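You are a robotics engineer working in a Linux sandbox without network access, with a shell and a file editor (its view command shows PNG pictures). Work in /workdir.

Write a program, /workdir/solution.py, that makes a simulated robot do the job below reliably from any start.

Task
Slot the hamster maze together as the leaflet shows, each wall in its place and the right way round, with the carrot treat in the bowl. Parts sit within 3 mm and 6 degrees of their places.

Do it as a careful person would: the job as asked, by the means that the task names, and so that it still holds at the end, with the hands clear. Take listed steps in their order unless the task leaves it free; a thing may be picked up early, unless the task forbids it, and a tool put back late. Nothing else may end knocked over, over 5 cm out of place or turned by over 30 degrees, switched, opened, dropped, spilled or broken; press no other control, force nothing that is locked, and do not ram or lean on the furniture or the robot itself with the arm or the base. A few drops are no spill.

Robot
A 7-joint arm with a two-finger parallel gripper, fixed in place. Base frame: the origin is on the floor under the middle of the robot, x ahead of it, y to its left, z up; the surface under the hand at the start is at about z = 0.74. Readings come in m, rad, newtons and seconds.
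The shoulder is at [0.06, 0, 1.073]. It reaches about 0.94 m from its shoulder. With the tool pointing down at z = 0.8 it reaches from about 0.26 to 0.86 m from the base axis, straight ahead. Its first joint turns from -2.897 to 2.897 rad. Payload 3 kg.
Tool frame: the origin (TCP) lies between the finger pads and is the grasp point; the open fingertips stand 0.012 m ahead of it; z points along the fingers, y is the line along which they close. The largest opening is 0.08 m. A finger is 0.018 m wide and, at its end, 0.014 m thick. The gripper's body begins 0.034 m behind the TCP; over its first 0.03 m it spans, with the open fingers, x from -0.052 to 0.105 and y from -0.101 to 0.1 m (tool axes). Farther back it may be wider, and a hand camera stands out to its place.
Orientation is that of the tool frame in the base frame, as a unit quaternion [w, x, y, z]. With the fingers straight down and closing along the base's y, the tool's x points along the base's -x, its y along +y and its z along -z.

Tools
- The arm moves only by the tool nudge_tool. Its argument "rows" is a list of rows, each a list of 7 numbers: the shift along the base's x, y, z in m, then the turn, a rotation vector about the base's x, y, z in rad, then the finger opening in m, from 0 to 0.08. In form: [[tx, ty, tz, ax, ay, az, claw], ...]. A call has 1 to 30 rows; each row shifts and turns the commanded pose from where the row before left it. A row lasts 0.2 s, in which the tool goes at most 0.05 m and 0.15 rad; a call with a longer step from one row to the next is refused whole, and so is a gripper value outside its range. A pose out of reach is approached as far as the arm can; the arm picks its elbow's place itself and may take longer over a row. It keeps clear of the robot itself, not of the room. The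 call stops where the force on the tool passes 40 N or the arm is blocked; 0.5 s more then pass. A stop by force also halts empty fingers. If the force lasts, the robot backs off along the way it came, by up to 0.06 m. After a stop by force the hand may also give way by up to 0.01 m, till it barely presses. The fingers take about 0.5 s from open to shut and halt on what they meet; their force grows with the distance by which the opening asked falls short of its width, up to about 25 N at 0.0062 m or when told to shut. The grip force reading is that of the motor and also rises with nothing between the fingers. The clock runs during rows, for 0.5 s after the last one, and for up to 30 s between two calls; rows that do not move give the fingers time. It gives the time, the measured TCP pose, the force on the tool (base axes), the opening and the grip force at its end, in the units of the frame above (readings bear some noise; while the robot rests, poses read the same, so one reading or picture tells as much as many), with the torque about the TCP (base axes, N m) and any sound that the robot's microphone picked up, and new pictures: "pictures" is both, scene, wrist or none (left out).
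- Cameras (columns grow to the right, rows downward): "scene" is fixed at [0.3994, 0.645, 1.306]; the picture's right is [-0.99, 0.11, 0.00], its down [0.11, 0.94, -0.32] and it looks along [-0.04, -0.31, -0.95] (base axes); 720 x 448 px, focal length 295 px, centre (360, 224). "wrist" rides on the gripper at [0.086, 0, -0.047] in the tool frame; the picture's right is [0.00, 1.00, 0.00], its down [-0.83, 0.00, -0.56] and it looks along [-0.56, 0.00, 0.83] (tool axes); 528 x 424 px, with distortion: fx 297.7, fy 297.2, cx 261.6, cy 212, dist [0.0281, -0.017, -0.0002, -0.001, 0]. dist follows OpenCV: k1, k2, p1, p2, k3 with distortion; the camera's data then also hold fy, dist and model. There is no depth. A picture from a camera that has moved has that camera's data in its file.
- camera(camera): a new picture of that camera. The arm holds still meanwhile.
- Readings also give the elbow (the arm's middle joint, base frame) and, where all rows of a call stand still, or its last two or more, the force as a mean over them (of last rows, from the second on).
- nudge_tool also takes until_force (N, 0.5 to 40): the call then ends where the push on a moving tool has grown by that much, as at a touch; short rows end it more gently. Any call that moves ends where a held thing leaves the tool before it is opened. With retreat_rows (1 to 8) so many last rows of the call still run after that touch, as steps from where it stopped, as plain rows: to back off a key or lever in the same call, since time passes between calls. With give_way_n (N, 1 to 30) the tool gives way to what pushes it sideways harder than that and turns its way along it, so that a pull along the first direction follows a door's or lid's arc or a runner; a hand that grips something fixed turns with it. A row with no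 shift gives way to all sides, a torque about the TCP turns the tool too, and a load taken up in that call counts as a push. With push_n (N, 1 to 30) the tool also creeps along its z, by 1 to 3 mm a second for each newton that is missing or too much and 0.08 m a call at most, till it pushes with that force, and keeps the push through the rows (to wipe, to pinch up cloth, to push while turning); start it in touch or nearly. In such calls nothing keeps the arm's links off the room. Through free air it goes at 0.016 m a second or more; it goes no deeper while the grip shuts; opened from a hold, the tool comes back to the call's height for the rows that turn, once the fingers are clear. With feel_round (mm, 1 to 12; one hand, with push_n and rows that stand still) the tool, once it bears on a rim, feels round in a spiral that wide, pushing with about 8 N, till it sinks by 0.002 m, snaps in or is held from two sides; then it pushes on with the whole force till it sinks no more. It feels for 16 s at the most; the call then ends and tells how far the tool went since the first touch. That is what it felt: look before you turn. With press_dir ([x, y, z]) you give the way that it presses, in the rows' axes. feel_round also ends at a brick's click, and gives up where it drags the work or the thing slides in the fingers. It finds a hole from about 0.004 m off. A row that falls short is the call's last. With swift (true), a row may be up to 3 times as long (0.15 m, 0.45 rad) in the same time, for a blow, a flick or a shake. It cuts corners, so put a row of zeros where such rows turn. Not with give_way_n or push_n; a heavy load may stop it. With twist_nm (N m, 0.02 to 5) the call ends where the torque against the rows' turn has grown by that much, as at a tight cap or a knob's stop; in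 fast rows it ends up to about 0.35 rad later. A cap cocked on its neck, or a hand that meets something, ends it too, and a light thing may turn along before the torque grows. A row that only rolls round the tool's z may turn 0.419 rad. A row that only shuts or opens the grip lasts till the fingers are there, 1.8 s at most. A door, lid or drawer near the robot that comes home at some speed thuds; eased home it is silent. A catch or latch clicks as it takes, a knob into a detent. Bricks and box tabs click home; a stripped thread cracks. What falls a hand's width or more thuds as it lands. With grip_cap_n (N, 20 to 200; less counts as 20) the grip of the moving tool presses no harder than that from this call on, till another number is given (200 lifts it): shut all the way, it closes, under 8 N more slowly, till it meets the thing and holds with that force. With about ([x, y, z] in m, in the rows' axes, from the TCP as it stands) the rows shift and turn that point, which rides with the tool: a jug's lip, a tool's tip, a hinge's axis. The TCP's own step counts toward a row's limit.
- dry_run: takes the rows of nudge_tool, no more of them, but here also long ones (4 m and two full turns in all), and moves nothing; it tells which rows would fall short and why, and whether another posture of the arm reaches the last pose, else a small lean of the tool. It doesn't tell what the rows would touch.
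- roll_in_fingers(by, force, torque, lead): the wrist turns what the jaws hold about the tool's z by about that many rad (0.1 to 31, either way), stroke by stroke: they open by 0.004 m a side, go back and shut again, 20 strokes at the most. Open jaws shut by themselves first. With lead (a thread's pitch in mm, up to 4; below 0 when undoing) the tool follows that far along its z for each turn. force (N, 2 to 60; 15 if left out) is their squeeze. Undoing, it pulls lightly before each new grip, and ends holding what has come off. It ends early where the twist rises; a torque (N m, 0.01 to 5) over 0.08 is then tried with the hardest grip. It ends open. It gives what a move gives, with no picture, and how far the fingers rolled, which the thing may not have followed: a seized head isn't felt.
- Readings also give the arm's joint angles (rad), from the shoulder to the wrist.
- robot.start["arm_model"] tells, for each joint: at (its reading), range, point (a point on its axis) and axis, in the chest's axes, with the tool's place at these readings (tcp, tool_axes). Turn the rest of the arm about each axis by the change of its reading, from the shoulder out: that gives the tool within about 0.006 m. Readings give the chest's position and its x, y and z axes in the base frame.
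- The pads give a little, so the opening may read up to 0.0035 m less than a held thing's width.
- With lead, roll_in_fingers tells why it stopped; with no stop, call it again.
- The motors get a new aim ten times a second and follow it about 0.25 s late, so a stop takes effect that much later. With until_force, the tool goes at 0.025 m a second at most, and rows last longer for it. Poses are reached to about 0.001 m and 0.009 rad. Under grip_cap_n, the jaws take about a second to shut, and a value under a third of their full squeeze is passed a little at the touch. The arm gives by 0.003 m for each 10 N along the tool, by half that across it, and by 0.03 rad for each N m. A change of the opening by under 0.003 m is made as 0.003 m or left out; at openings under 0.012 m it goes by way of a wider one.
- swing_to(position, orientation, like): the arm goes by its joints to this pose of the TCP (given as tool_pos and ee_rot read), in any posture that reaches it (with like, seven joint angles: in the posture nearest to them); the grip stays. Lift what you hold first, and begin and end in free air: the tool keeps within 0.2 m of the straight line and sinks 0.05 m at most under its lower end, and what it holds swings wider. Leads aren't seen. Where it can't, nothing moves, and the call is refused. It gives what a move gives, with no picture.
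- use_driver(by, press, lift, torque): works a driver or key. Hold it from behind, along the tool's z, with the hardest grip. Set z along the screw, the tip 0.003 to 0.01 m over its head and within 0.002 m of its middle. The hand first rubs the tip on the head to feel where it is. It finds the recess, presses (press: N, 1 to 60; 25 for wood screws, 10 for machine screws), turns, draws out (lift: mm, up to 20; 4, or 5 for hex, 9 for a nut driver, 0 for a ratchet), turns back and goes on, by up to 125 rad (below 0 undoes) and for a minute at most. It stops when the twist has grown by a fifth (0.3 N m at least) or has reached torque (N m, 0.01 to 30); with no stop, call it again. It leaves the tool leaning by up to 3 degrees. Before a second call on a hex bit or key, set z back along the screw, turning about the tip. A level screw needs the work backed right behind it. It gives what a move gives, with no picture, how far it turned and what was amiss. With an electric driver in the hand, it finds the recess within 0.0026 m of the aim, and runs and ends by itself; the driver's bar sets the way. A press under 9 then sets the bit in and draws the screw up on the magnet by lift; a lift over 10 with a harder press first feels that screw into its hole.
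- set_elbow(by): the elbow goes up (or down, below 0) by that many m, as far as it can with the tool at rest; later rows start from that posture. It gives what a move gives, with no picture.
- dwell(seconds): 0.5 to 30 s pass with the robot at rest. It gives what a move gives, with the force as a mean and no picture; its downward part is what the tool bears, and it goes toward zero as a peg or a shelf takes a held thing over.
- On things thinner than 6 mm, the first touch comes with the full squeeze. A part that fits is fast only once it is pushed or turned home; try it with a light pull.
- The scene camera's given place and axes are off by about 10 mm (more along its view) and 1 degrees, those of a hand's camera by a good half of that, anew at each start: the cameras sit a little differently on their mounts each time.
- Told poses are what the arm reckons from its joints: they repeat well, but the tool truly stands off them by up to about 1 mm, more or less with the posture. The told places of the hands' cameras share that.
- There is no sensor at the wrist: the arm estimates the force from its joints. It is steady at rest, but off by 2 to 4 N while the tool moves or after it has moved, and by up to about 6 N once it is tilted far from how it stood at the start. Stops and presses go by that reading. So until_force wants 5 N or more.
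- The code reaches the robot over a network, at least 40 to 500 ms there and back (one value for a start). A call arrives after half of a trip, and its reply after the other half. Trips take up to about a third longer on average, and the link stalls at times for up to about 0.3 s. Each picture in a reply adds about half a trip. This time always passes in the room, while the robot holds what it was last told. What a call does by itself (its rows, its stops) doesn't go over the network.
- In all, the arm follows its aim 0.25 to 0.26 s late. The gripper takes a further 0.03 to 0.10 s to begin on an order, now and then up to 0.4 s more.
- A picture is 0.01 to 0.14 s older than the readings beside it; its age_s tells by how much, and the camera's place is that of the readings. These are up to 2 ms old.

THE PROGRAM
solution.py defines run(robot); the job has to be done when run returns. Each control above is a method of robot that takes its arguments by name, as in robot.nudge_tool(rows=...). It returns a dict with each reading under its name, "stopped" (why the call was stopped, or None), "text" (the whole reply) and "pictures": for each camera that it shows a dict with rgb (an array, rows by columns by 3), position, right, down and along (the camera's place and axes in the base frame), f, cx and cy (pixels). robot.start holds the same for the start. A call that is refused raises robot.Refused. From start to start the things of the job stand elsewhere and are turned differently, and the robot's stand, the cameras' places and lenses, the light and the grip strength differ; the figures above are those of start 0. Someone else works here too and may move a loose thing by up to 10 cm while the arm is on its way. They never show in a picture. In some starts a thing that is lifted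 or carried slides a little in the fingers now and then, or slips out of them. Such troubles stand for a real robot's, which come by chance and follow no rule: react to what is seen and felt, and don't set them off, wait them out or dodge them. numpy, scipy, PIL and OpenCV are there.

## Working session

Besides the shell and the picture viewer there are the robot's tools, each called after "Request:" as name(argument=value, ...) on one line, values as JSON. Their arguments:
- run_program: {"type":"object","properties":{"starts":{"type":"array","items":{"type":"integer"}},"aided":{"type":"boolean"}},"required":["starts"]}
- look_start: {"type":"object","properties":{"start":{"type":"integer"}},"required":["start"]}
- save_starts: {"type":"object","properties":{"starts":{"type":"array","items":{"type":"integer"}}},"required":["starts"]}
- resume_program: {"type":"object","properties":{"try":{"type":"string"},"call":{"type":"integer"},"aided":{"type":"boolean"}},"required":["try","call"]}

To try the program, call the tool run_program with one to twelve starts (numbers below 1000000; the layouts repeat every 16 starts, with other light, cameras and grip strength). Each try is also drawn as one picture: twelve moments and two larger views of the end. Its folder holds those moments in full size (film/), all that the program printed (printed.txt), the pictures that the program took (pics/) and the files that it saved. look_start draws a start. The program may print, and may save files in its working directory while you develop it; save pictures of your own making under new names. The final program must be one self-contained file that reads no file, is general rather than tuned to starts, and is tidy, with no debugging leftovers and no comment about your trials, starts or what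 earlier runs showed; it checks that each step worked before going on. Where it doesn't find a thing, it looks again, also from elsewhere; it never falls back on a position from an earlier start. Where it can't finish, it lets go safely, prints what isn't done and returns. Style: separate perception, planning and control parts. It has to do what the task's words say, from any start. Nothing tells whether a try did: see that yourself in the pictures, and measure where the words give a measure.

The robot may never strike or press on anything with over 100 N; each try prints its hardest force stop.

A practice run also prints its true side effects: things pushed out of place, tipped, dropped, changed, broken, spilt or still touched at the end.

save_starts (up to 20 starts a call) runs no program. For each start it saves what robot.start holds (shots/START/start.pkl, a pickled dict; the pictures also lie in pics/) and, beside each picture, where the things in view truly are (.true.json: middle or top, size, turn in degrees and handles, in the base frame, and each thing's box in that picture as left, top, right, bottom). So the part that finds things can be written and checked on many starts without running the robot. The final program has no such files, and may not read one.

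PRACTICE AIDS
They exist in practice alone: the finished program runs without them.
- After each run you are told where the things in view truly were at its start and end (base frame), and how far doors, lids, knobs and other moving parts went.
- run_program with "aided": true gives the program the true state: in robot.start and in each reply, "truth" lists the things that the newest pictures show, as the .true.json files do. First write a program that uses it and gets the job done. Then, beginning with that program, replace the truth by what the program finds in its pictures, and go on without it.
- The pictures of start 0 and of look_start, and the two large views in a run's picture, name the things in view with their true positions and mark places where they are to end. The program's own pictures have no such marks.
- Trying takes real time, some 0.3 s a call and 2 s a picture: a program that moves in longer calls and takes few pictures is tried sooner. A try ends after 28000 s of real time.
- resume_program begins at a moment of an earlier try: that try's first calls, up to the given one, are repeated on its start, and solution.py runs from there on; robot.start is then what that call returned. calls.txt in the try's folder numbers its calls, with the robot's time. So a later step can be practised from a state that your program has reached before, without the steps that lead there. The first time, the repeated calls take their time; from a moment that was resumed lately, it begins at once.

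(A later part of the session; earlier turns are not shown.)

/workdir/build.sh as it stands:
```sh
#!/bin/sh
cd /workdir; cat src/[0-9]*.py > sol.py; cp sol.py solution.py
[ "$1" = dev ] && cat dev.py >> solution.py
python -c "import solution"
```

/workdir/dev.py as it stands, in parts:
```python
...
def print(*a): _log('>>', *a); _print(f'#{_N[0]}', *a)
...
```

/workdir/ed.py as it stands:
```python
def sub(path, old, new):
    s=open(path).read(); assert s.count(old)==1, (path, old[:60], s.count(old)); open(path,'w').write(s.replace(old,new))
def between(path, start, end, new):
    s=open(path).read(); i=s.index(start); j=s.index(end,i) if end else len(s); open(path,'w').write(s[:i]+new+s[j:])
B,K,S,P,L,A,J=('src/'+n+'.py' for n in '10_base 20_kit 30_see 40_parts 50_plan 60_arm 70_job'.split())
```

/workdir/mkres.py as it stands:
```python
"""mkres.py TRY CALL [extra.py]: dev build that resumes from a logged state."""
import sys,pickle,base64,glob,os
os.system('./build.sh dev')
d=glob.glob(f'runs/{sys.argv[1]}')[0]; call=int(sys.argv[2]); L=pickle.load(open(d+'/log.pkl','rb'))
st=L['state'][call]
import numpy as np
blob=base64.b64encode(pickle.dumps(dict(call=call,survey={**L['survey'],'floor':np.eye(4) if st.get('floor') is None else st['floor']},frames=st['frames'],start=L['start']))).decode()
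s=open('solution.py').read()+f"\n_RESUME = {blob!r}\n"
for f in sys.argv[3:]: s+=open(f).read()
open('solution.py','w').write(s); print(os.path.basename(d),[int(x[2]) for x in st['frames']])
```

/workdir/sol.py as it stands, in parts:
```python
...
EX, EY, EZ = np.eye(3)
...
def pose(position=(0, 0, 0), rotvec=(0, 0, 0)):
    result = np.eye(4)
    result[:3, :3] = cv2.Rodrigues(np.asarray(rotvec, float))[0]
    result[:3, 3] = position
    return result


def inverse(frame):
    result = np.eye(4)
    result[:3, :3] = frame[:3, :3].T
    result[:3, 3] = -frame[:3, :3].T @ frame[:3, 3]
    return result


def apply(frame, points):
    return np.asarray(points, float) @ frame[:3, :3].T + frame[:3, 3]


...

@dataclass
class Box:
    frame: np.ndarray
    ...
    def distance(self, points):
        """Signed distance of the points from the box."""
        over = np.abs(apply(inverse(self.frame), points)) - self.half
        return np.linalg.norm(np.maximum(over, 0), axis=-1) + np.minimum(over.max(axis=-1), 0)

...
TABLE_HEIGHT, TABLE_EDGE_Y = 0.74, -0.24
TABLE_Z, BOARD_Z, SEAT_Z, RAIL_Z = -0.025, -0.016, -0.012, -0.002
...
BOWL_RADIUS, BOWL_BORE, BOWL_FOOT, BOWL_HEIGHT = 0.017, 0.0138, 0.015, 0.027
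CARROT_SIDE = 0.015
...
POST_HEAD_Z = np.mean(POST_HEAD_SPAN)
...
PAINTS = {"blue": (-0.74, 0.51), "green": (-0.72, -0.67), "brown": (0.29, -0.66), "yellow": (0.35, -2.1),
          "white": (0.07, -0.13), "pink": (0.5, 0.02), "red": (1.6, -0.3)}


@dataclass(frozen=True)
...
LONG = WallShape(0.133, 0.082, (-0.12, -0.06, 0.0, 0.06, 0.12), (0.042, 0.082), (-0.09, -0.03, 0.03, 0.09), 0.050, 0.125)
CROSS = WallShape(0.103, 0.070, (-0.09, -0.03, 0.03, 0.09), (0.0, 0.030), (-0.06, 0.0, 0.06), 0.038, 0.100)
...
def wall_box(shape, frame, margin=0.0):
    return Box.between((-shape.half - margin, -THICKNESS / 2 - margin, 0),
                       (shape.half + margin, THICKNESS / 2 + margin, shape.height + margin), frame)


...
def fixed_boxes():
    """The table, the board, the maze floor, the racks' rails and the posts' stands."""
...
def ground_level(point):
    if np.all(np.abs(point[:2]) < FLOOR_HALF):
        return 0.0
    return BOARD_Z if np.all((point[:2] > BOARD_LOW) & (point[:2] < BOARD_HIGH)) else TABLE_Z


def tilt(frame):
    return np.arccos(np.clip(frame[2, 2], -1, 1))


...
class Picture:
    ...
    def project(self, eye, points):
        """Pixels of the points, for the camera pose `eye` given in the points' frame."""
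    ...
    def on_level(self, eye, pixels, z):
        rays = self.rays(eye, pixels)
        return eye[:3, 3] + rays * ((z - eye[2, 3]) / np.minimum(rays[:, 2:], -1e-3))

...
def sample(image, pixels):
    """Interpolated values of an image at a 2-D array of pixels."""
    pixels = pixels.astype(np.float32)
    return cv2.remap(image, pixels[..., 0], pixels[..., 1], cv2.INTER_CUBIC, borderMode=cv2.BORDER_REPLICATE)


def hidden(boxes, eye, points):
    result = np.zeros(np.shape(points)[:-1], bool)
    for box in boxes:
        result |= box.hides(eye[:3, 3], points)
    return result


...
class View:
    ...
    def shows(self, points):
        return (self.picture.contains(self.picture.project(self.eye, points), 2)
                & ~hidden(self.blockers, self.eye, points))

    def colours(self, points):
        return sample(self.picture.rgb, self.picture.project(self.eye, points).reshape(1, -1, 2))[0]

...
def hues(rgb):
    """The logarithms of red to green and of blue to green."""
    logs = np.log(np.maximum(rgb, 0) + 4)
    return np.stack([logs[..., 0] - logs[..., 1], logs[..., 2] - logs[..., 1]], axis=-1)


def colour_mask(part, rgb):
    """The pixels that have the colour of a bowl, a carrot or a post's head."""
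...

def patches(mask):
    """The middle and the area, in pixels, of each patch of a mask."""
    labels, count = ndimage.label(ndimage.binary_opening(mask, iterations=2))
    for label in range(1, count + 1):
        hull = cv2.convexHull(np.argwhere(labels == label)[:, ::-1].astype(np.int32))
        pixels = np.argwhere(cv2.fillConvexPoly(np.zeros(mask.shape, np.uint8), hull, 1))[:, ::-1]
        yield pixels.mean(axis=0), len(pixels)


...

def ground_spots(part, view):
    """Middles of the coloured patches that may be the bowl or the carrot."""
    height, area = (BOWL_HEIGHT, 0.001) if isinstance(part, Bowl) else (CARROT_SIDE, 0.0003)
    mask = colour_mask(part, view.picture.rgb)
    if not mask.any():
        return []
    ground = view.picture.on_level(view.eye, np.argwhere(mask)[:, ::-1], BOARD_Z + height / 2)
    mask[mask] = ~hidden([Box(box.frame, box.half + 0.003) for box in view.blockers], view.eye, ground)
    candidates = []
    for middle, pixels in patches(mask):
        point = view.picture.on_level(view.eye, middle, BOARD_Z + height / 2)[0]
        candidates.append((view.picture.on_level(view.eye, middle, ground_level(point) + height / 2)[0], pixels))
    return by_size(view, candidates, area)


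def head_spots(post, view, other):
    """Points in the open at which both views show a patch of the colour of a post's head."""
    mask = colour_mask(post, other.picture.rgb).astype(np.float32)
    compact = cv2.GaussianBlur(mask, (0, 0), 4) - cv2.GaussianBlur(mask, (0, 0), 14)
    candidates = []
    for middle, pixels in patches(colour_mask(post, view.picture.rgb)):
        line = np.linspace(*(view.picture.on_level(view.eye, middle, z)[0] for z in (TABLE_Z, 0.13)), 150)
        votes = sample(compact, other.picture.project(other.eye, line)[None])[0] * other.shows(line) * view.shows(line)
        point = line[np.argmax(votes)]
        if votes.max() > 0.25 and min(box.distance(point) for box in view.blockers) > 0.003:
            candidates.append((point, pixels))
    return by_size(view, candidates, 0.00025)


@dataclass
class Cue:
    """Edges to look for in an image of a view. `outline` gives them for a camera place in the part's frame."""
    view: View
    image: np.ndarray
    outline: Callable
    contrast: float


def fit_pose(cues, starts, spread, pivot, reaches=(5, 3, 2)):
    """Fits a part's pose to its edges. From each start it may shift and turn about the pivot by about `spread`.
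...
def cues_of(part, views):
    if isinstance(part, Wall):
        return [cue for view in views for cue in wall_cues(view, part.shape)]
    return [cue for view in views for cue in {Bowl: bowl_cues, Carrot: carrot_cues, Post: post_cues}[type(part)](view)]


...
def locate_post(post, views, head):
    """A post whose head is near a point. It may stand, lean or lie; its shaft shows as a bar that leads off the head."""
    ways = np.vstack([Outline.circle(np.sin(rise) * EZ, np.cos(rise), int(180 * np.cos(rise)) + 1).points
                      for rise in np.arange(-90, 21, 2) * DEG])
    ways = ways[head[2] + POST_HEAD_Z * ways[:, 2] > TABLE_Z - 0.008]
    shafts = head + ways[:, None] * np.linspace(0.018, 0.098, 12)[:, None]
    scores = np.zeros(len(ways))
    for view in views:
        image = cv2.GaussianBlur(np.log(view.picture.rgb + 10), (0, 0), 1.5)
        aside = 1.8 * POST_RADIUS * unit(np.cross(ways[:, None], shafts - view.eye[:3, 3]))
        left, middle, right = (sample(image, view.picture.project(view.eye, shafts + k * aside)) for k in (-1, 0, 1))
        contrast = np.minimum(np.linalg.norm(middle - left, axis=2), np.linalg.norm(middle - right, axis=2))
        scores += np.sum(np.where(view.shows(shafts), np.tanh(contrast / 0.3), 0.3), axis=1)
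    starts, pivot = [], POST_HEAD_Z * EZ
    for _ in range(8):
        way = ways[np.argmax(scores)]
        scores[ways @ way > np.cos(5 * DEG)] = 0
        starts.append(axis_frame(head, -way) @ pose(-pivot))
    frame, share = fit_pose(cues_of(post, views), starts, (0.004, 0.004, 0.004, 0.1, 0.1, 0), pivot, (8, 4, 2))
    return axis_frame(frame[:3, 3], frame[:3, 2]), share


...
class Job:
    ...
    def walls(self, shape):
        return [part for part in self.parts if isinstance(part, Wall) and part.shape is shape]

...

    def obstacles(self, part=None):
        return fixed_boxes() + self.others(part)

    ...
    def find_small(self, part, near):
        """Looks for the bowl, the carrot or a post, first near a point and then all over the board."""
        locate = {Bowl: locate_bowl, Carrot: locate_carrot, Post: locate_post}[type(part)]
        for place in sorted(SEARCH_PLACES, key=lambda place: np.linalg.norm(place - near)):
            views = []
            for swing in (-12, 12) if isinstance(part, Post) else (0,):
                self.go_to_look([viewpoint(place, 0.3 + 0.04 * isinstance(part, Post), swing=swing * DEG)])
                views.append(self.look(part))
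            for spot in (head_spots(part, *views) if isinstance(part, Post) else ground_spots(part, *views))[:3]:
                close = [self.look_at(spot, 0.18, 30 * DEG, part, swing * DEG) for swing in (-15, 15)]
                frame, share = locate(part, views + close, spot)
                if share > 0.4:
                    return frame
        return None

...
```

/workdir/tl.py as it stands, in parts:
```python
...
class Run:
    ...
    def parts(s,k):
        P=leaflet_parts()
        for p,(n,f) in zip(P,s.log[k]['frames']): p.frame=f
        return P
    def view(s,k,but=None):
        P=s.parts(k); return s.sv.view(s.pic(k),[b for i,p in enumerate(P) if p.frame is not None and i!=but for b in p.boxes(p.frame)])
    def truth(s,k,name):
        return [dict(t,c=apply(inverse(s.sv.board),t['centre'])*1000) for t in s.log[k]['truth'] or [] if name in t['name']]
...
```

View /workdir/v/a.png

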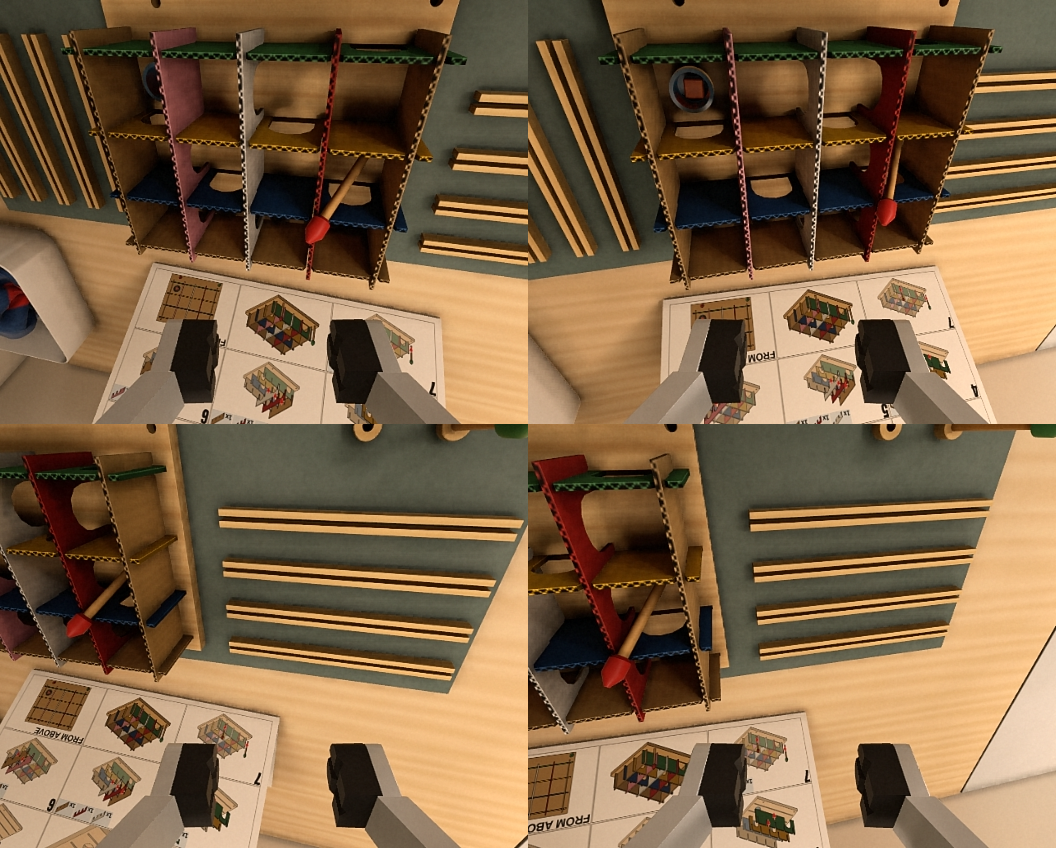

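```bash
cd /workdir && python - <<'E'
from ed import *
between(P,'def patches(mask):','@dataclass\nclass Cue','''def ground_spots(part, view):
    """Middles of the coloured patches that may be the bowl or the carrot, the likeliest first."""
    height, area = (BOWL_HEIGHT, 0.001) if isinstance(part, Bowl) else (CARROT_SIDE, 0.0003)
    mask = colour_mask(part, view.picture.rgb)
    if not mask.any():
        return []
    ground = view.picture.on_level(view.eye, np.argwhere(mask)[:, ::-1], BOARD_Z + height / 2)
    mask[mask] = ~hidden([Box(box.frame, box.half + 0.003) for box in view.blockers], view.eye, ground)
    labels, count = ndimage.label(ndimage.binary_opening(mask, iterations=2))
    found = []
    for label in range(1, count + 1):
        hull = cv2.convexHull(np.argwhere(labels == label)[:, ::-1].astype(np.int32))
        pixels = np.argwhere(cv2.fillConvexPoly(np.zeros(mask.shape, np.uint8), hull, 1))[:, ::-1]
        point = view.picture.on_level(view.eye, pixels.mean(axis=0), BOARD_Z + height / 2)[0]
        point = view.picture.on_level(view.eye, pixels.mean(axis=0), ground_level(point) + height / 2)[0]
        depth = apply(inverse(view.eye), point)[2]
        misfit = abs(np.log(len(pixels) * depth ** 2 / view.picture.focal.prod() / area))
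        if misfit < 1.3 and on_table(point):
            found.append((misfit, point))
    return [point for _, point in sorted(found, key=lambda item: item[0])]


def head_spots(post, view, other):
    """Points in the open at which both views show a round patch of the colour of a post's head, the likeliest first."""
    def roundness(rgb):
        mask = colour_mask(post, rgb).astype(np.float32)
        return cv2.GaussianBlur(mask, (0, 0), 4) - cv2.GaussianBlur(mask, (0, 0), 12)

    first, second, found = roundness(view.picture.rgb), roundness(other.picture.rgb), []
    for row, column in np.argwhere((first == ndimage.maximum_filter(first, 11)) & (first > 0.25)):
        line = np.linspace(*(view.picture.on_level(view.eye, (column, row), z)[0] for z in (TABLE_Z, 0.13)), 150)
        free = view.shows(line) & other.shows(line) & (np.min([box.distance(line) for box in view.blockers], axis=0) > 0.004)
        votes = sample(second, other.picture.project(other.eye, line)[None])[0] * free
        if votes.max() > 0.25 and on_table(line[np.argmax(votes)]):
            found.append((-votes.max() - first[row, column], line[np.argmax(votes)]))
    return [point for _, point in sorted(found, key=lambda item: item[0])]


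''')
sub(K,'def tilt(frame):','''def on_table(point):
    return abs(point[0]) < 0.6 and TABLE_EDGE_Y - 0.02 < point[1] < 0.25


def tilt(frame):''')
E
./build.sh dev; cat > t_x.py <<'E'
from tl import *
for name,ks in (('018_start28',[45,47,49,51,2,15,25]),('017_start28',[2,6,35,39,43,47,51,57,72]),('016_start28',[2,15,17])):
  R=Run(name)
  for k in ks:
    P=R.parts(k)[-2]; a,b=R.view(k,11),R.view(k+1,11); tr=R.truth(k,'red marker')
    S=head_spots(P,a,b); s=''
    if S:
        t=time.time(); f,sh=locate_post(P,[a,b],S[0]); s=f"{sh:.2f} {apply(f,P.middle)*1000} {time.time()-t:.1f}s"
    print(name,k,len(S),np.array(S[:1])*1000,s,'true',tr and tr[0]['c'], 'green:',len(head_spots(R.parts(k)[-1],a,b)))
E
python t_x.py
```

```text
018_start28 45 4 [[-58.64  40.46  95.67]] 0.44 [-62.3   -6.12  77.45] 1.3s true [-81.73  19.16  46.  ] green: 7
018_start28 47 10 [[-87.05 -88.77  89.43]] 0.34 [-69.76 -85.99  35.54] 1.4s true [-81.73  19.16  46.  ] green: 3
018_start28 49 0 []  true [-81.73  19.16  46.  ] green: 14
018_start28 51 3 [[-67.01   9.55  66.54]] 0.44 [-65.97 -25.49  71.54] 1.5s true [-81.73  19.16  46.  ] green: 7
018_start28 2 11 [[-88.37 -89.    91.51]] 0.39 [-70.67 -86.07  36.94] 1.5s true [-170.61  -67.29   -1.06] green: 3
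018_start28 15 4 [[-198.05 -125.69   -8.36]] 0.75 [-208.57  -80.67   -2.3 ] 0.7s true [-208.06  -80.8    -2.1 ] green: 7
018_start28 25 4 [[-231.85 -131.26   -8.36]] 0.70 [-234.7   -84.23   -2.57] 0.7s true [-234.22  -84.38   -2.12] green: 7
017_start28 2 10 [[-86.92 -88.74  90.47]] 0.35 [-70.73 -85.91  37.72] 1.5s true [-291.46  -96.52  -10.17] green: 3
017_start28 6 3 [[-254.04 -124.24   -8.36]] 0.72 [-291.48  -96.12  -10.05] 1.0s true [-291.46  -96.52  -10.17] green: 8
017_start28 35 12 [[-150.6  -100.13   -9.4 ]] 0.62 [-163.66  -56.65   -9.84] 1.0s true [-162.85  -58.08  -10.06] green: 3
017_start28 39 2 [[-157.26 -108.34   -7.32]] 0.71 [-186.35  -71.13   -1.68] 0.8s true [-186.87  -70.86   -2.08] green: 10
017_start28 43 2 [[-162.67 -110.52   -6.28]] 0.68 [-202.34  -83.17  -10.03] 0.7s true [-202.39  -83.62  -10.09] green: 9
017_start28 47 2 [[-168.15 -118.41   -7.32]] 0.71 [-214.87 -108.87  -10.59] 0.7s true [-214.36 -109.8   -10.1 ] green: 8
017_start28 51 2 [[-169.87 -128.43   -6.28]] 0.62 [-217.95 -121.32   -7.88] 0.7s true [-216.46 -120.41  -10.09] green: 9
017_start28 57 8 [[ 256.34 -160.36   -6.28]] 0.69 [ 215.67 -135.34   -8.24] 0.7s true [ 216.32 -135.12   -9.67] green: 13
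017_start28 72 7 [[  23.25 -121.54   13.49]] 0.65 [  69.49 -113.15    8.56] 0.8s true [  68.47 -112.07    6.18] green: 13
016_start28 2 5 [[-299.78 -109.26   90.47]] 0.51 [-258.79  -89.85   78.19] 1.4s true [-299.98 -109.25   43.82] green: 9
016_start28 15 1 [[-59.35 -95.62  22.85]] 0.28 [-12.56 -99.79  19.89] 1.2s true [ -44.78 -398.16 -758.86] green: 14
016_start28 17 3 [[-66.94  12.58  65.5 ]] 0.43 [-65.35 -25.71  71.08] 1.4s true [ -44.78 -398.16 -758.86] green: 10
```

```bash
cd /workdir && python - <<'E'
from ed import *
between(P,'def head_spots(','    first, second, found =','''def head_spots(post, alike, view, other):
    """Points at which both views show a patch of the colour of a post's head, not counting the walls that look `alike`."""
    def roundness(view):
        mask = colour_mask(post, view.picture.rgb)
        if mask.any():
            mask[mask] = ~hidden(alike, view.eye, view.picture.on_level(view.eye, np.argwhere(mask)[:, ::-1], TABLE_Z))
        return cv2.GaussianBlur(np.float32(mask), (0, 0), 4) - cv2.GaussianBlur(np.float32(mask), (0, 0), 12)

''')
sub(P,'roundness(view.picture.rgb), roundness(other.picture.rgb)','roundness(view), roundness(other)')
sub(P,'(first > 0.25)','(first > 0.15)'); sub(P,'votes.max() > 0.25','votes.max() > 0.15')
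sub(P,'''        free = view.shows(line) & other.shows(line) & (np.min([box.distance(line) for box in view.blockers], axis=0) > 0.004)
''','''        free = view.shows(line) & other.shows(line) & (distance_from(view.blockers, line) > 0.002)
''')
between(P,'    ways = ways[head[2] + POST_HEAD_Z','    scores = np.zeros(len(ways))','''    shafts = head + ways[:, None] * np.linspace(0.018, 0.1, 21)[:, None]
    room = distance_from(views[0].blockers + fixed_boxes(), shafts)
    rests = (room[:, :-4].min(axis=1) > 0) & (room[:, 8:].min(axis=1) < 0.01) & (shafts[:, -1, 2] > TABLE_Z - 0.004)
    ways, shafts = ways[rests], shafts[rests]
    if not rests.any():
        return pose(head), 0.0
''')
sub(P,'''    frame, share = fit_pose(cues_of(post, views), starts, (0.004, 0.004, 0.004, 0.1, 0.1, 0), pivot, (8, 4, 2))
''','''    frame, share = fit_pose(cues_of(post, views), starts, (0.004, 0.004, 0.004, 0.05, 0.05, 0), pivot, (6, 3, 2))
''')
sub(P,'np.where(view.shows(shafts), np.tanh(contrast / 0.3), 0.3)','np.where(view.shows(shafts), np.tanh(contrast / 0.3) * woody, 0.4)')
sub(P,'''        scores += np.sum(np.where''','''        woody = np.exp(-0.5 * np.sum(((middle[..., ::2] - middle[..., 1:2] - SHAFT_HUE) / (0.25, 0.45)) ** 2, axis=2))
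        scores += np.sum(np.where''')
sub(K,'''"red": (1.6, -0.3)}
''','''"red": (1.6, -0.3)}
SHAFT_HUE = (0.4, -0.65)
''')
sub(S,'''@dataclass
class Outline:''','''def distance_from(boxes, points):
    return np.min([box.distance(points) for box in boxes], axis=0)


@dataclass
class Outline:''')
sub(J,'''            for spot in (head_spots(part, *views) if isinstance(part, Post) else ground_spots(part, *views))[:3]:
''','''            for spot in (head_spots(part, self.alike(part), *views) if isinstance(part, Post) else ground_spots(part, *views))[:3]:
''')
sub(J,'''    def obstacles(self''','''    def alike(self, post):
        return [wall_box(wall.shape, wall.frame, 0.002) for wall in self.walls(LONG) + self.walls(CROSS) if wall.colour == post.colour]

    def obstacles(self''')
E
./build.sh dev; cat > t_x.py <<'E'
from tl import *
H=[]
for name,ks in (('018_start28',[45,47,49,51,2,15,25]),('017_start28',[2,6,35,39,57,72]),('016_start28',[2,15,17])):
  R=Run(name)
  for k in ks:
    PP=R.parts(k); P=PP[-2]; a,b=R.view(k,11),R.view(k+1,11); tr=R.truth(k,'red marker')
    al=lambda c:[wall_box(w.shape,w.frame,.002) for w in PP[2:11] if w.colour==c]
    S=head_spots(P,al('red'),a,b); s=''
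    if S:
        t=time.time(); f,sh=locate_post(P,[a,b],S[0]); s=f"{sh:.2f} {apply(f,P.middle)*1000} {time.time()-t:.1f}s"
        if sh>.6: H.append(hues(np.median(a.colours(apply(f,np.outer(np.linspace(.02,.08,9),EZ))),axis=0)))
    print(name,k,len(S),np.array(S[:1])*1000,s,'true',tr and tr[0]['c'], 'green:',len(head_spots(PP[-1],al('green'),a,b)))
print(np.array(H))
E
python t_x.py
```

```text
018_start28 45 5 [[-69.    43.96  76.95]] 0.82 [-82.11  18.01  47.59] 1.2s true [-81.73  19.16  46.  ] green: 0
018_start28 47 1 [[-54.68  49.46  79.03]] 0.73 [-84.06  17.71  48.57] 1.2s true [-81.73  19.16  46.  ] green: 0
018_start28 49 0 []  true [-81.73  19.16  46.  ] green: 0
018_start28 51 0 []  true [-81.73  19.16  46.  ] green: 1
018_start28 2 0 []  true [-170.61  -67.29   -1.06] green: 0
018_start28 15 1 [[-198.05 -125.69   -8.36]] 0.75 [-208.61  -80.76   -2.2 ] 1.1s true [-208.06  -80.8    -2.1 ] green: 1
018_start28 25 1 [[-231.85 -131.26   -8.36]] 0.71 [-234.67  -84.15   -2.71] 1.1s true [-234.22  -84.38   -2.12] green: 1
017_start28 2 0 []  true [-291.46  -96.52  -10.17] green: 0
017_start28 6 1 [[-254.04 -124.24   -8.36]] 0.69 [-291.48  -96.06  -10.29] 1.2s true [-291.46  -96.52  -10.17] green: 1
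017_start28 35 1 [[-150.6  -100.13   -9.4 ]] 0.65 [-163.65  -56.48   -9.93] 1.1s true [-162.85  -58.08  -10.06] green: 0
017_start28 39 1 [[-157.26 -108.34   -7.32]] 0.75 [-186.45  -70.76   -2.31] 1.1s true [-186.87  -70.86   -2.08] green: 1
017_start28 57 1 [[ 256.34 -160.36   -6.28]] 0.67 [ 215.66 -134.77   -9.33] 1.1s true [ 216.32 -135.12   -9.67] green: 0
017_start28 72 1 [[  23.25 -121.54   13.49]] 0.63 [  69.48 -113.03    8.47] 1.0s true [  68.47 -112.07    6.18] green: 0
016_start28 2 1 [[-299.78 -109.26   90.47]] 0.65 [-299.32 -110.86   43.12] 1.1s true [-299.98 -109.25   43.82] green: 1
016_start28 15 0 []  true [ -44.78 -398.16 -758.86] green: 0
016_start28 17 0 []  true [ -44.78 -398.16 -758.86] green: 1
[[ 0.47 -0.83]
 [ 0.47 -0.81]
 [ 0.35 -0.64]
 [ 0.31 -0.57]
 [ 0.38 -0.66]
 [ 0.36 -0.61]
 [ 0.35 -0.62]
 [ 0.36 -0.63]
 [ 0.41 -0.67]
 [ 0.48 -0.94]]
```

```bash
cd /workdir && cat > d1.py <<'E'
DROPS = [(-95, -10, 100, -3, 3, 0), (-30, -10, 100, -4, -4, 0), (30, 10, 100, 2, -4, 0), (80,-104,3,0,-8,0), (-250,30,100,4,0,0), (0,-19,85,0,7,0)]
E
python mkres.py 013_start28 261 dev_drop.py d1.py
```

```text
013_start28 [1, 1, 1, 1, 1, 1, 1, 1, 1, 1, 1, 0, 0]
```

Request:
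resume_program(try="013_start28", call=261, aided=true)

```text
start 28: the program ran to its end; ended at 794 s after 221 calls; force stops 0; side effects: maze marker0 on the floor; maze marker1 on the floor; picture: runs/019_start28/film.png
truly, at the start (base frame, m): green long wall middle [0.353, 0.602, 0.79], turned -45.0 degrees; yellow long wall middle [0.424, 0.672, 0.79], turned -45.0 degrees; blue long wall middle [0.317, 0.566, 0.79], turned -45.0 degrees; brown long wall middle [0.388, 0.637, 0.79], turned -45.0 degrees; brown cross wall middle [0.733, 0.228, 0.784], turned -45.0 degrees; red cross wall middle [0.797, 0.165, 0.784], turned -45.0 degrees; white cross wall middle [0.701, 0.26, 0.784], turned -45.0 degrees; pink cross wall middle [0.765, 0.197, 0.784], turned -45.0 degrees; brown cross wall middle [0.829, 0.133, 0.784], turned -45.0 degrees; green marker post middle [0.228, 0.557, 0.809], turned -45.0 degrees; red marker post middle [0.27, 0.515, 0.809], turned -45.0 degrees; treat bowl middle [0.329, 0.421, 0.762], turned -71.0 degrees; carrot treat middle [0.537, 0.176, 0.756], turned 49.0 degrees; maze floor middle [0.559, 0.38, 0.757], turned -45.0 degrees; hamster maze work board middle [0.535, 0.384, 0.752], turned -45.0 degrees
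truly, at the end (base frame, m): green long wall middle [0.503, 0.324, 0.794], turned -45.0 degrees; yellow long wall middle [0.546, 0.366, 0.794], turned -45.0 degrees; blue long wall middle [0.589, 0.408, 0.794], turned -45.0 degrees; brown long wall middle [0.631, 0.451, 0.794], turned -45.0 degrees; brown cross wall middle [0.482, 0.472, 0.8], turned -45.0 degrees; red cross wall middle [0.524, 0.43, 0.8], turned -45.0 degrees; white cross wall middle [0.567, 0.387, 0.8], turned -45.0 degrees; pink cross wall middle [0.613, 0.341, 0.837], turned -12.0 degrees; brown cross wall middle [0.652, 0.302, 0.8], turned -45.0 degrees; green marker post middle [0.376, -0.141, 0.006], turned 178.0 degrees; red marker post middle [0.309, 0.087, 0.006], turned 77.0 degrees; hamster maze work board middle [0.535, 0.384, 0.752], turned -45.0 degrees; maze floor middle [0.559, 0.38, 0.757], turned -45.0 degrees
#272 DROP 0 call 272 pic 2
#284 found c[-77.4  18.7  46. ] yaw 149.2 roll 42.4 pitch -0.0 TRUE c[-76.1  19.2  47. ] yaw -1 tilt 41 z[ -6. 100.]
#305 fit True TRUE c[  91.  -109.2   49.2] yaw 69 tilt 1 z[-12. 109.]
#315 DROP 1 call 315 pic 17
#343 found c[-35.3  17.7  46.2] yaw -145.7 roll 42.8 pitch -0.0 TRUE c[-35.1  17.8  46. ] yaw 209 tilt 43 z[-4. 97.]
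#364 fit True TRUE c[  90.3 -108.5   48.2] yaw 201 tilt 0 z[-12. 109.]
#374 DROP 2 call 374 pic 40
#382 found c[33.1  0.2 49.6] yaw -57.1 roll 49.6 pitch -0.0 TRUE c[30.7 -3.9 46.1] yaw 79 tilt 43 z[-6. 99.]
#404 fit True TRUE c[  90.3 -108.5   48.2] yaw -22 tilt 0 z[-12. 109.]
#414 DROP 3 call 414 pic 53
#423 found c[  13.3 -105.3    6.8] yaw -88.4 roll 87.9 pitch -0.0 TRUE c[  13.3 -105.1    6.1] yaw 88 tilt 88 z[-7. 20.]
#438 red post: it slipped out of the fingers
#480 red post: the red post was not found
#482 fit False 
#482 Not in place: red post, green post.
calls [59, 39, 41, 59] pics 81 real 402
```

```bash
cd /workdir && ls && wc -l src/*.py
```

```text
build.sh
d1.py
d_one.py
dev.py
dev_drop.py
dev_look.py
ed.py
geo.py
mkres.py
mont.py
old
pics
runs
shots
sol.py
solution.py
src
start0
t_b.py
t_bowl.py
t_bowl2.py
t_c.py
t_conf.py
t_held.py
t_lay.py
t_mv.py
t_obj.py
t_ov.py
t_plan.py
t_post.py
t_post2.py
t_post3.py
t_rail.py
t_reach.py
t_slide.py
t_surv.py
t_track.py
t_true.py
t_x.py
tl.py
v
xlib.py
xsetup.py
   97 src/10_base.py
  162 src/20_kit.py
  327 src/30_see.py
  433 src/40_parts.py
  333 src/50_plan.py
   78 src/60_arm.py
  489 src/70_job.py
 1919 total
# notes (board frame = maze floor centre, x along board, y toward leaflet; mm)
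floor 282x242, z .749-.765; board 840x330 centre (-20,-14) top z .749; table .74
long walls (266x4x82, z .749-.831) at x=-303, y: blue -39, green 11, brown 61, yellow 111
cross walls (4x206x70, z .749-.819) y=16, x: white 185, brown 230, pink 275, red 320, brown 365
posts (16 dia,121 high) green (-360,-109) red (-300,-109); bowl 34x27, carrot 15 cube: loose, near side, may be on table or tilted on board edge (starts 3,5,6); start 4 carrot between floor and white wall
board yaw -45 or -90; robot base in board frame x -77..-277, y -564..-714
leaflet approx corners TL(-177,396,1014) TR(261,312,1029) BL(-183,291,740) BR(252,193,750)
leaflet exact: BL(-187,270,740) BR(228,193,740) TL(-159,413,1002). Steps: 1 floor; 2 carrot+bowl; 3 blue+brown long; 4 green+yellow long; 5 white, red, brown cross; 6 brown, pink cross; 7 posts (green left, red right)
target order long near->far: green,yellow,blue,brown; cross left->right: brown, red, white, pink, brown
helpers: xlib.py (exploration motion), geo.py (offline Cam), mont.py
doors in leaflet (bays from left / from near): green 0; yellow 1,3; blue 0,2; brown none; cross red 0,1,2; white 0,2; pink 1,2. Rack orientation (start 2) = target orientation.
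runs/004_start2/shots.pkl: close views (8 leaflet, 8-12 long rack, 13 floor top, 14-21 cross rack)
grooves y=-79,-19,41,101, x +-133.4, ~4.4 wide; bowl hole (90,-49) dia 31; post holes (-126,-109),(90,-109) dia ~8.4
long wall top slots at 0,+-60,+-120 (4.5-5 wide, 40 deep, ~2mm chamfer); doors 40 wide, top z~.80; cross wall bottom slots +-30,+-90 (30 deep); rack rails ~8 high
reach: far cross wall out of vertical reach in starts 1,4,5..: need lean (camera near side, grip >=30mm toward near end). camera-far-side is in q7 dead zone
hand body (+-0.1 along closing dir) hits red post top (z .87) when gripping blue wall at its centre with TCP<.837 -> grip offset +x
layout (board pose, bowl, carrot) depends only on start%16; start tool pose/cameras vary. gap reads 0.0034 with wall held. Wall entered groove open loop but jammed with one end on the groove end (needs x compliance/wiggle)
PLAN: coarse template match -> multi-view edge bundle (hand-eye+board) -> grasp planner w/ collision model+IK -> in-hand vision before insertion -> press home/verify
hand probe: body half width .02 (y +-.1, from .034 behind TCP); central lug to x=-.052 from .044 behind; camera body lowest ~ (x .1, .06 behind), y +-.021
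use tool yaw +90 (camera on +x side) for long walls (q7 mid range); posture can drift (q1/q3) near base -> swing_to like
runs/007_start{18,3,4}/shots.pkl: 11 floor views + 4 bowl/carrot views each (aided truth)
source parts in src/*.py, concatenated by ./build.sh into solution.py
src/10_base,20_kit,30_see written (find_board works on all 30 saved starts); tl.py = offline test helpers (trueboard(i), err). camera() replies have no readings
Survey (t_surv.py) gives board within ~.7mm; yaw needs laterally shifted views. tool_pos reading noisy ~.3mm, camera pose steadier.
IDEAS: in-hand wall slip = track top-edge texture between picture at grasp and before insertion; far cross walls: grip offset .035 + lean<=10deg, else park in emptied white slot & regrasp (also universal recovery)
src/50_plan,60_arm written; xsetup.py = experiment helpers. run 008 (start 15): all 4 long walls + white cross wall went in with vision alignment, low force
groove lateral tolerance ~+-.7mm (rests on top otherwise), x +-2..3; no friction fit; walls pivot in fingers at ~.2Nm; jam = one end on floor top (pressing doesn't help, shift toward low end). Long walls lean up to 2deg after release, cross wall chamfers cope. Vertical stiffness ~2N/mm. joint stick-slip +-.7mm/.25deg so alignment loop limit-cycles
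dry_run reply text: 'every row is in reach' / 'would fall short: ...'
```

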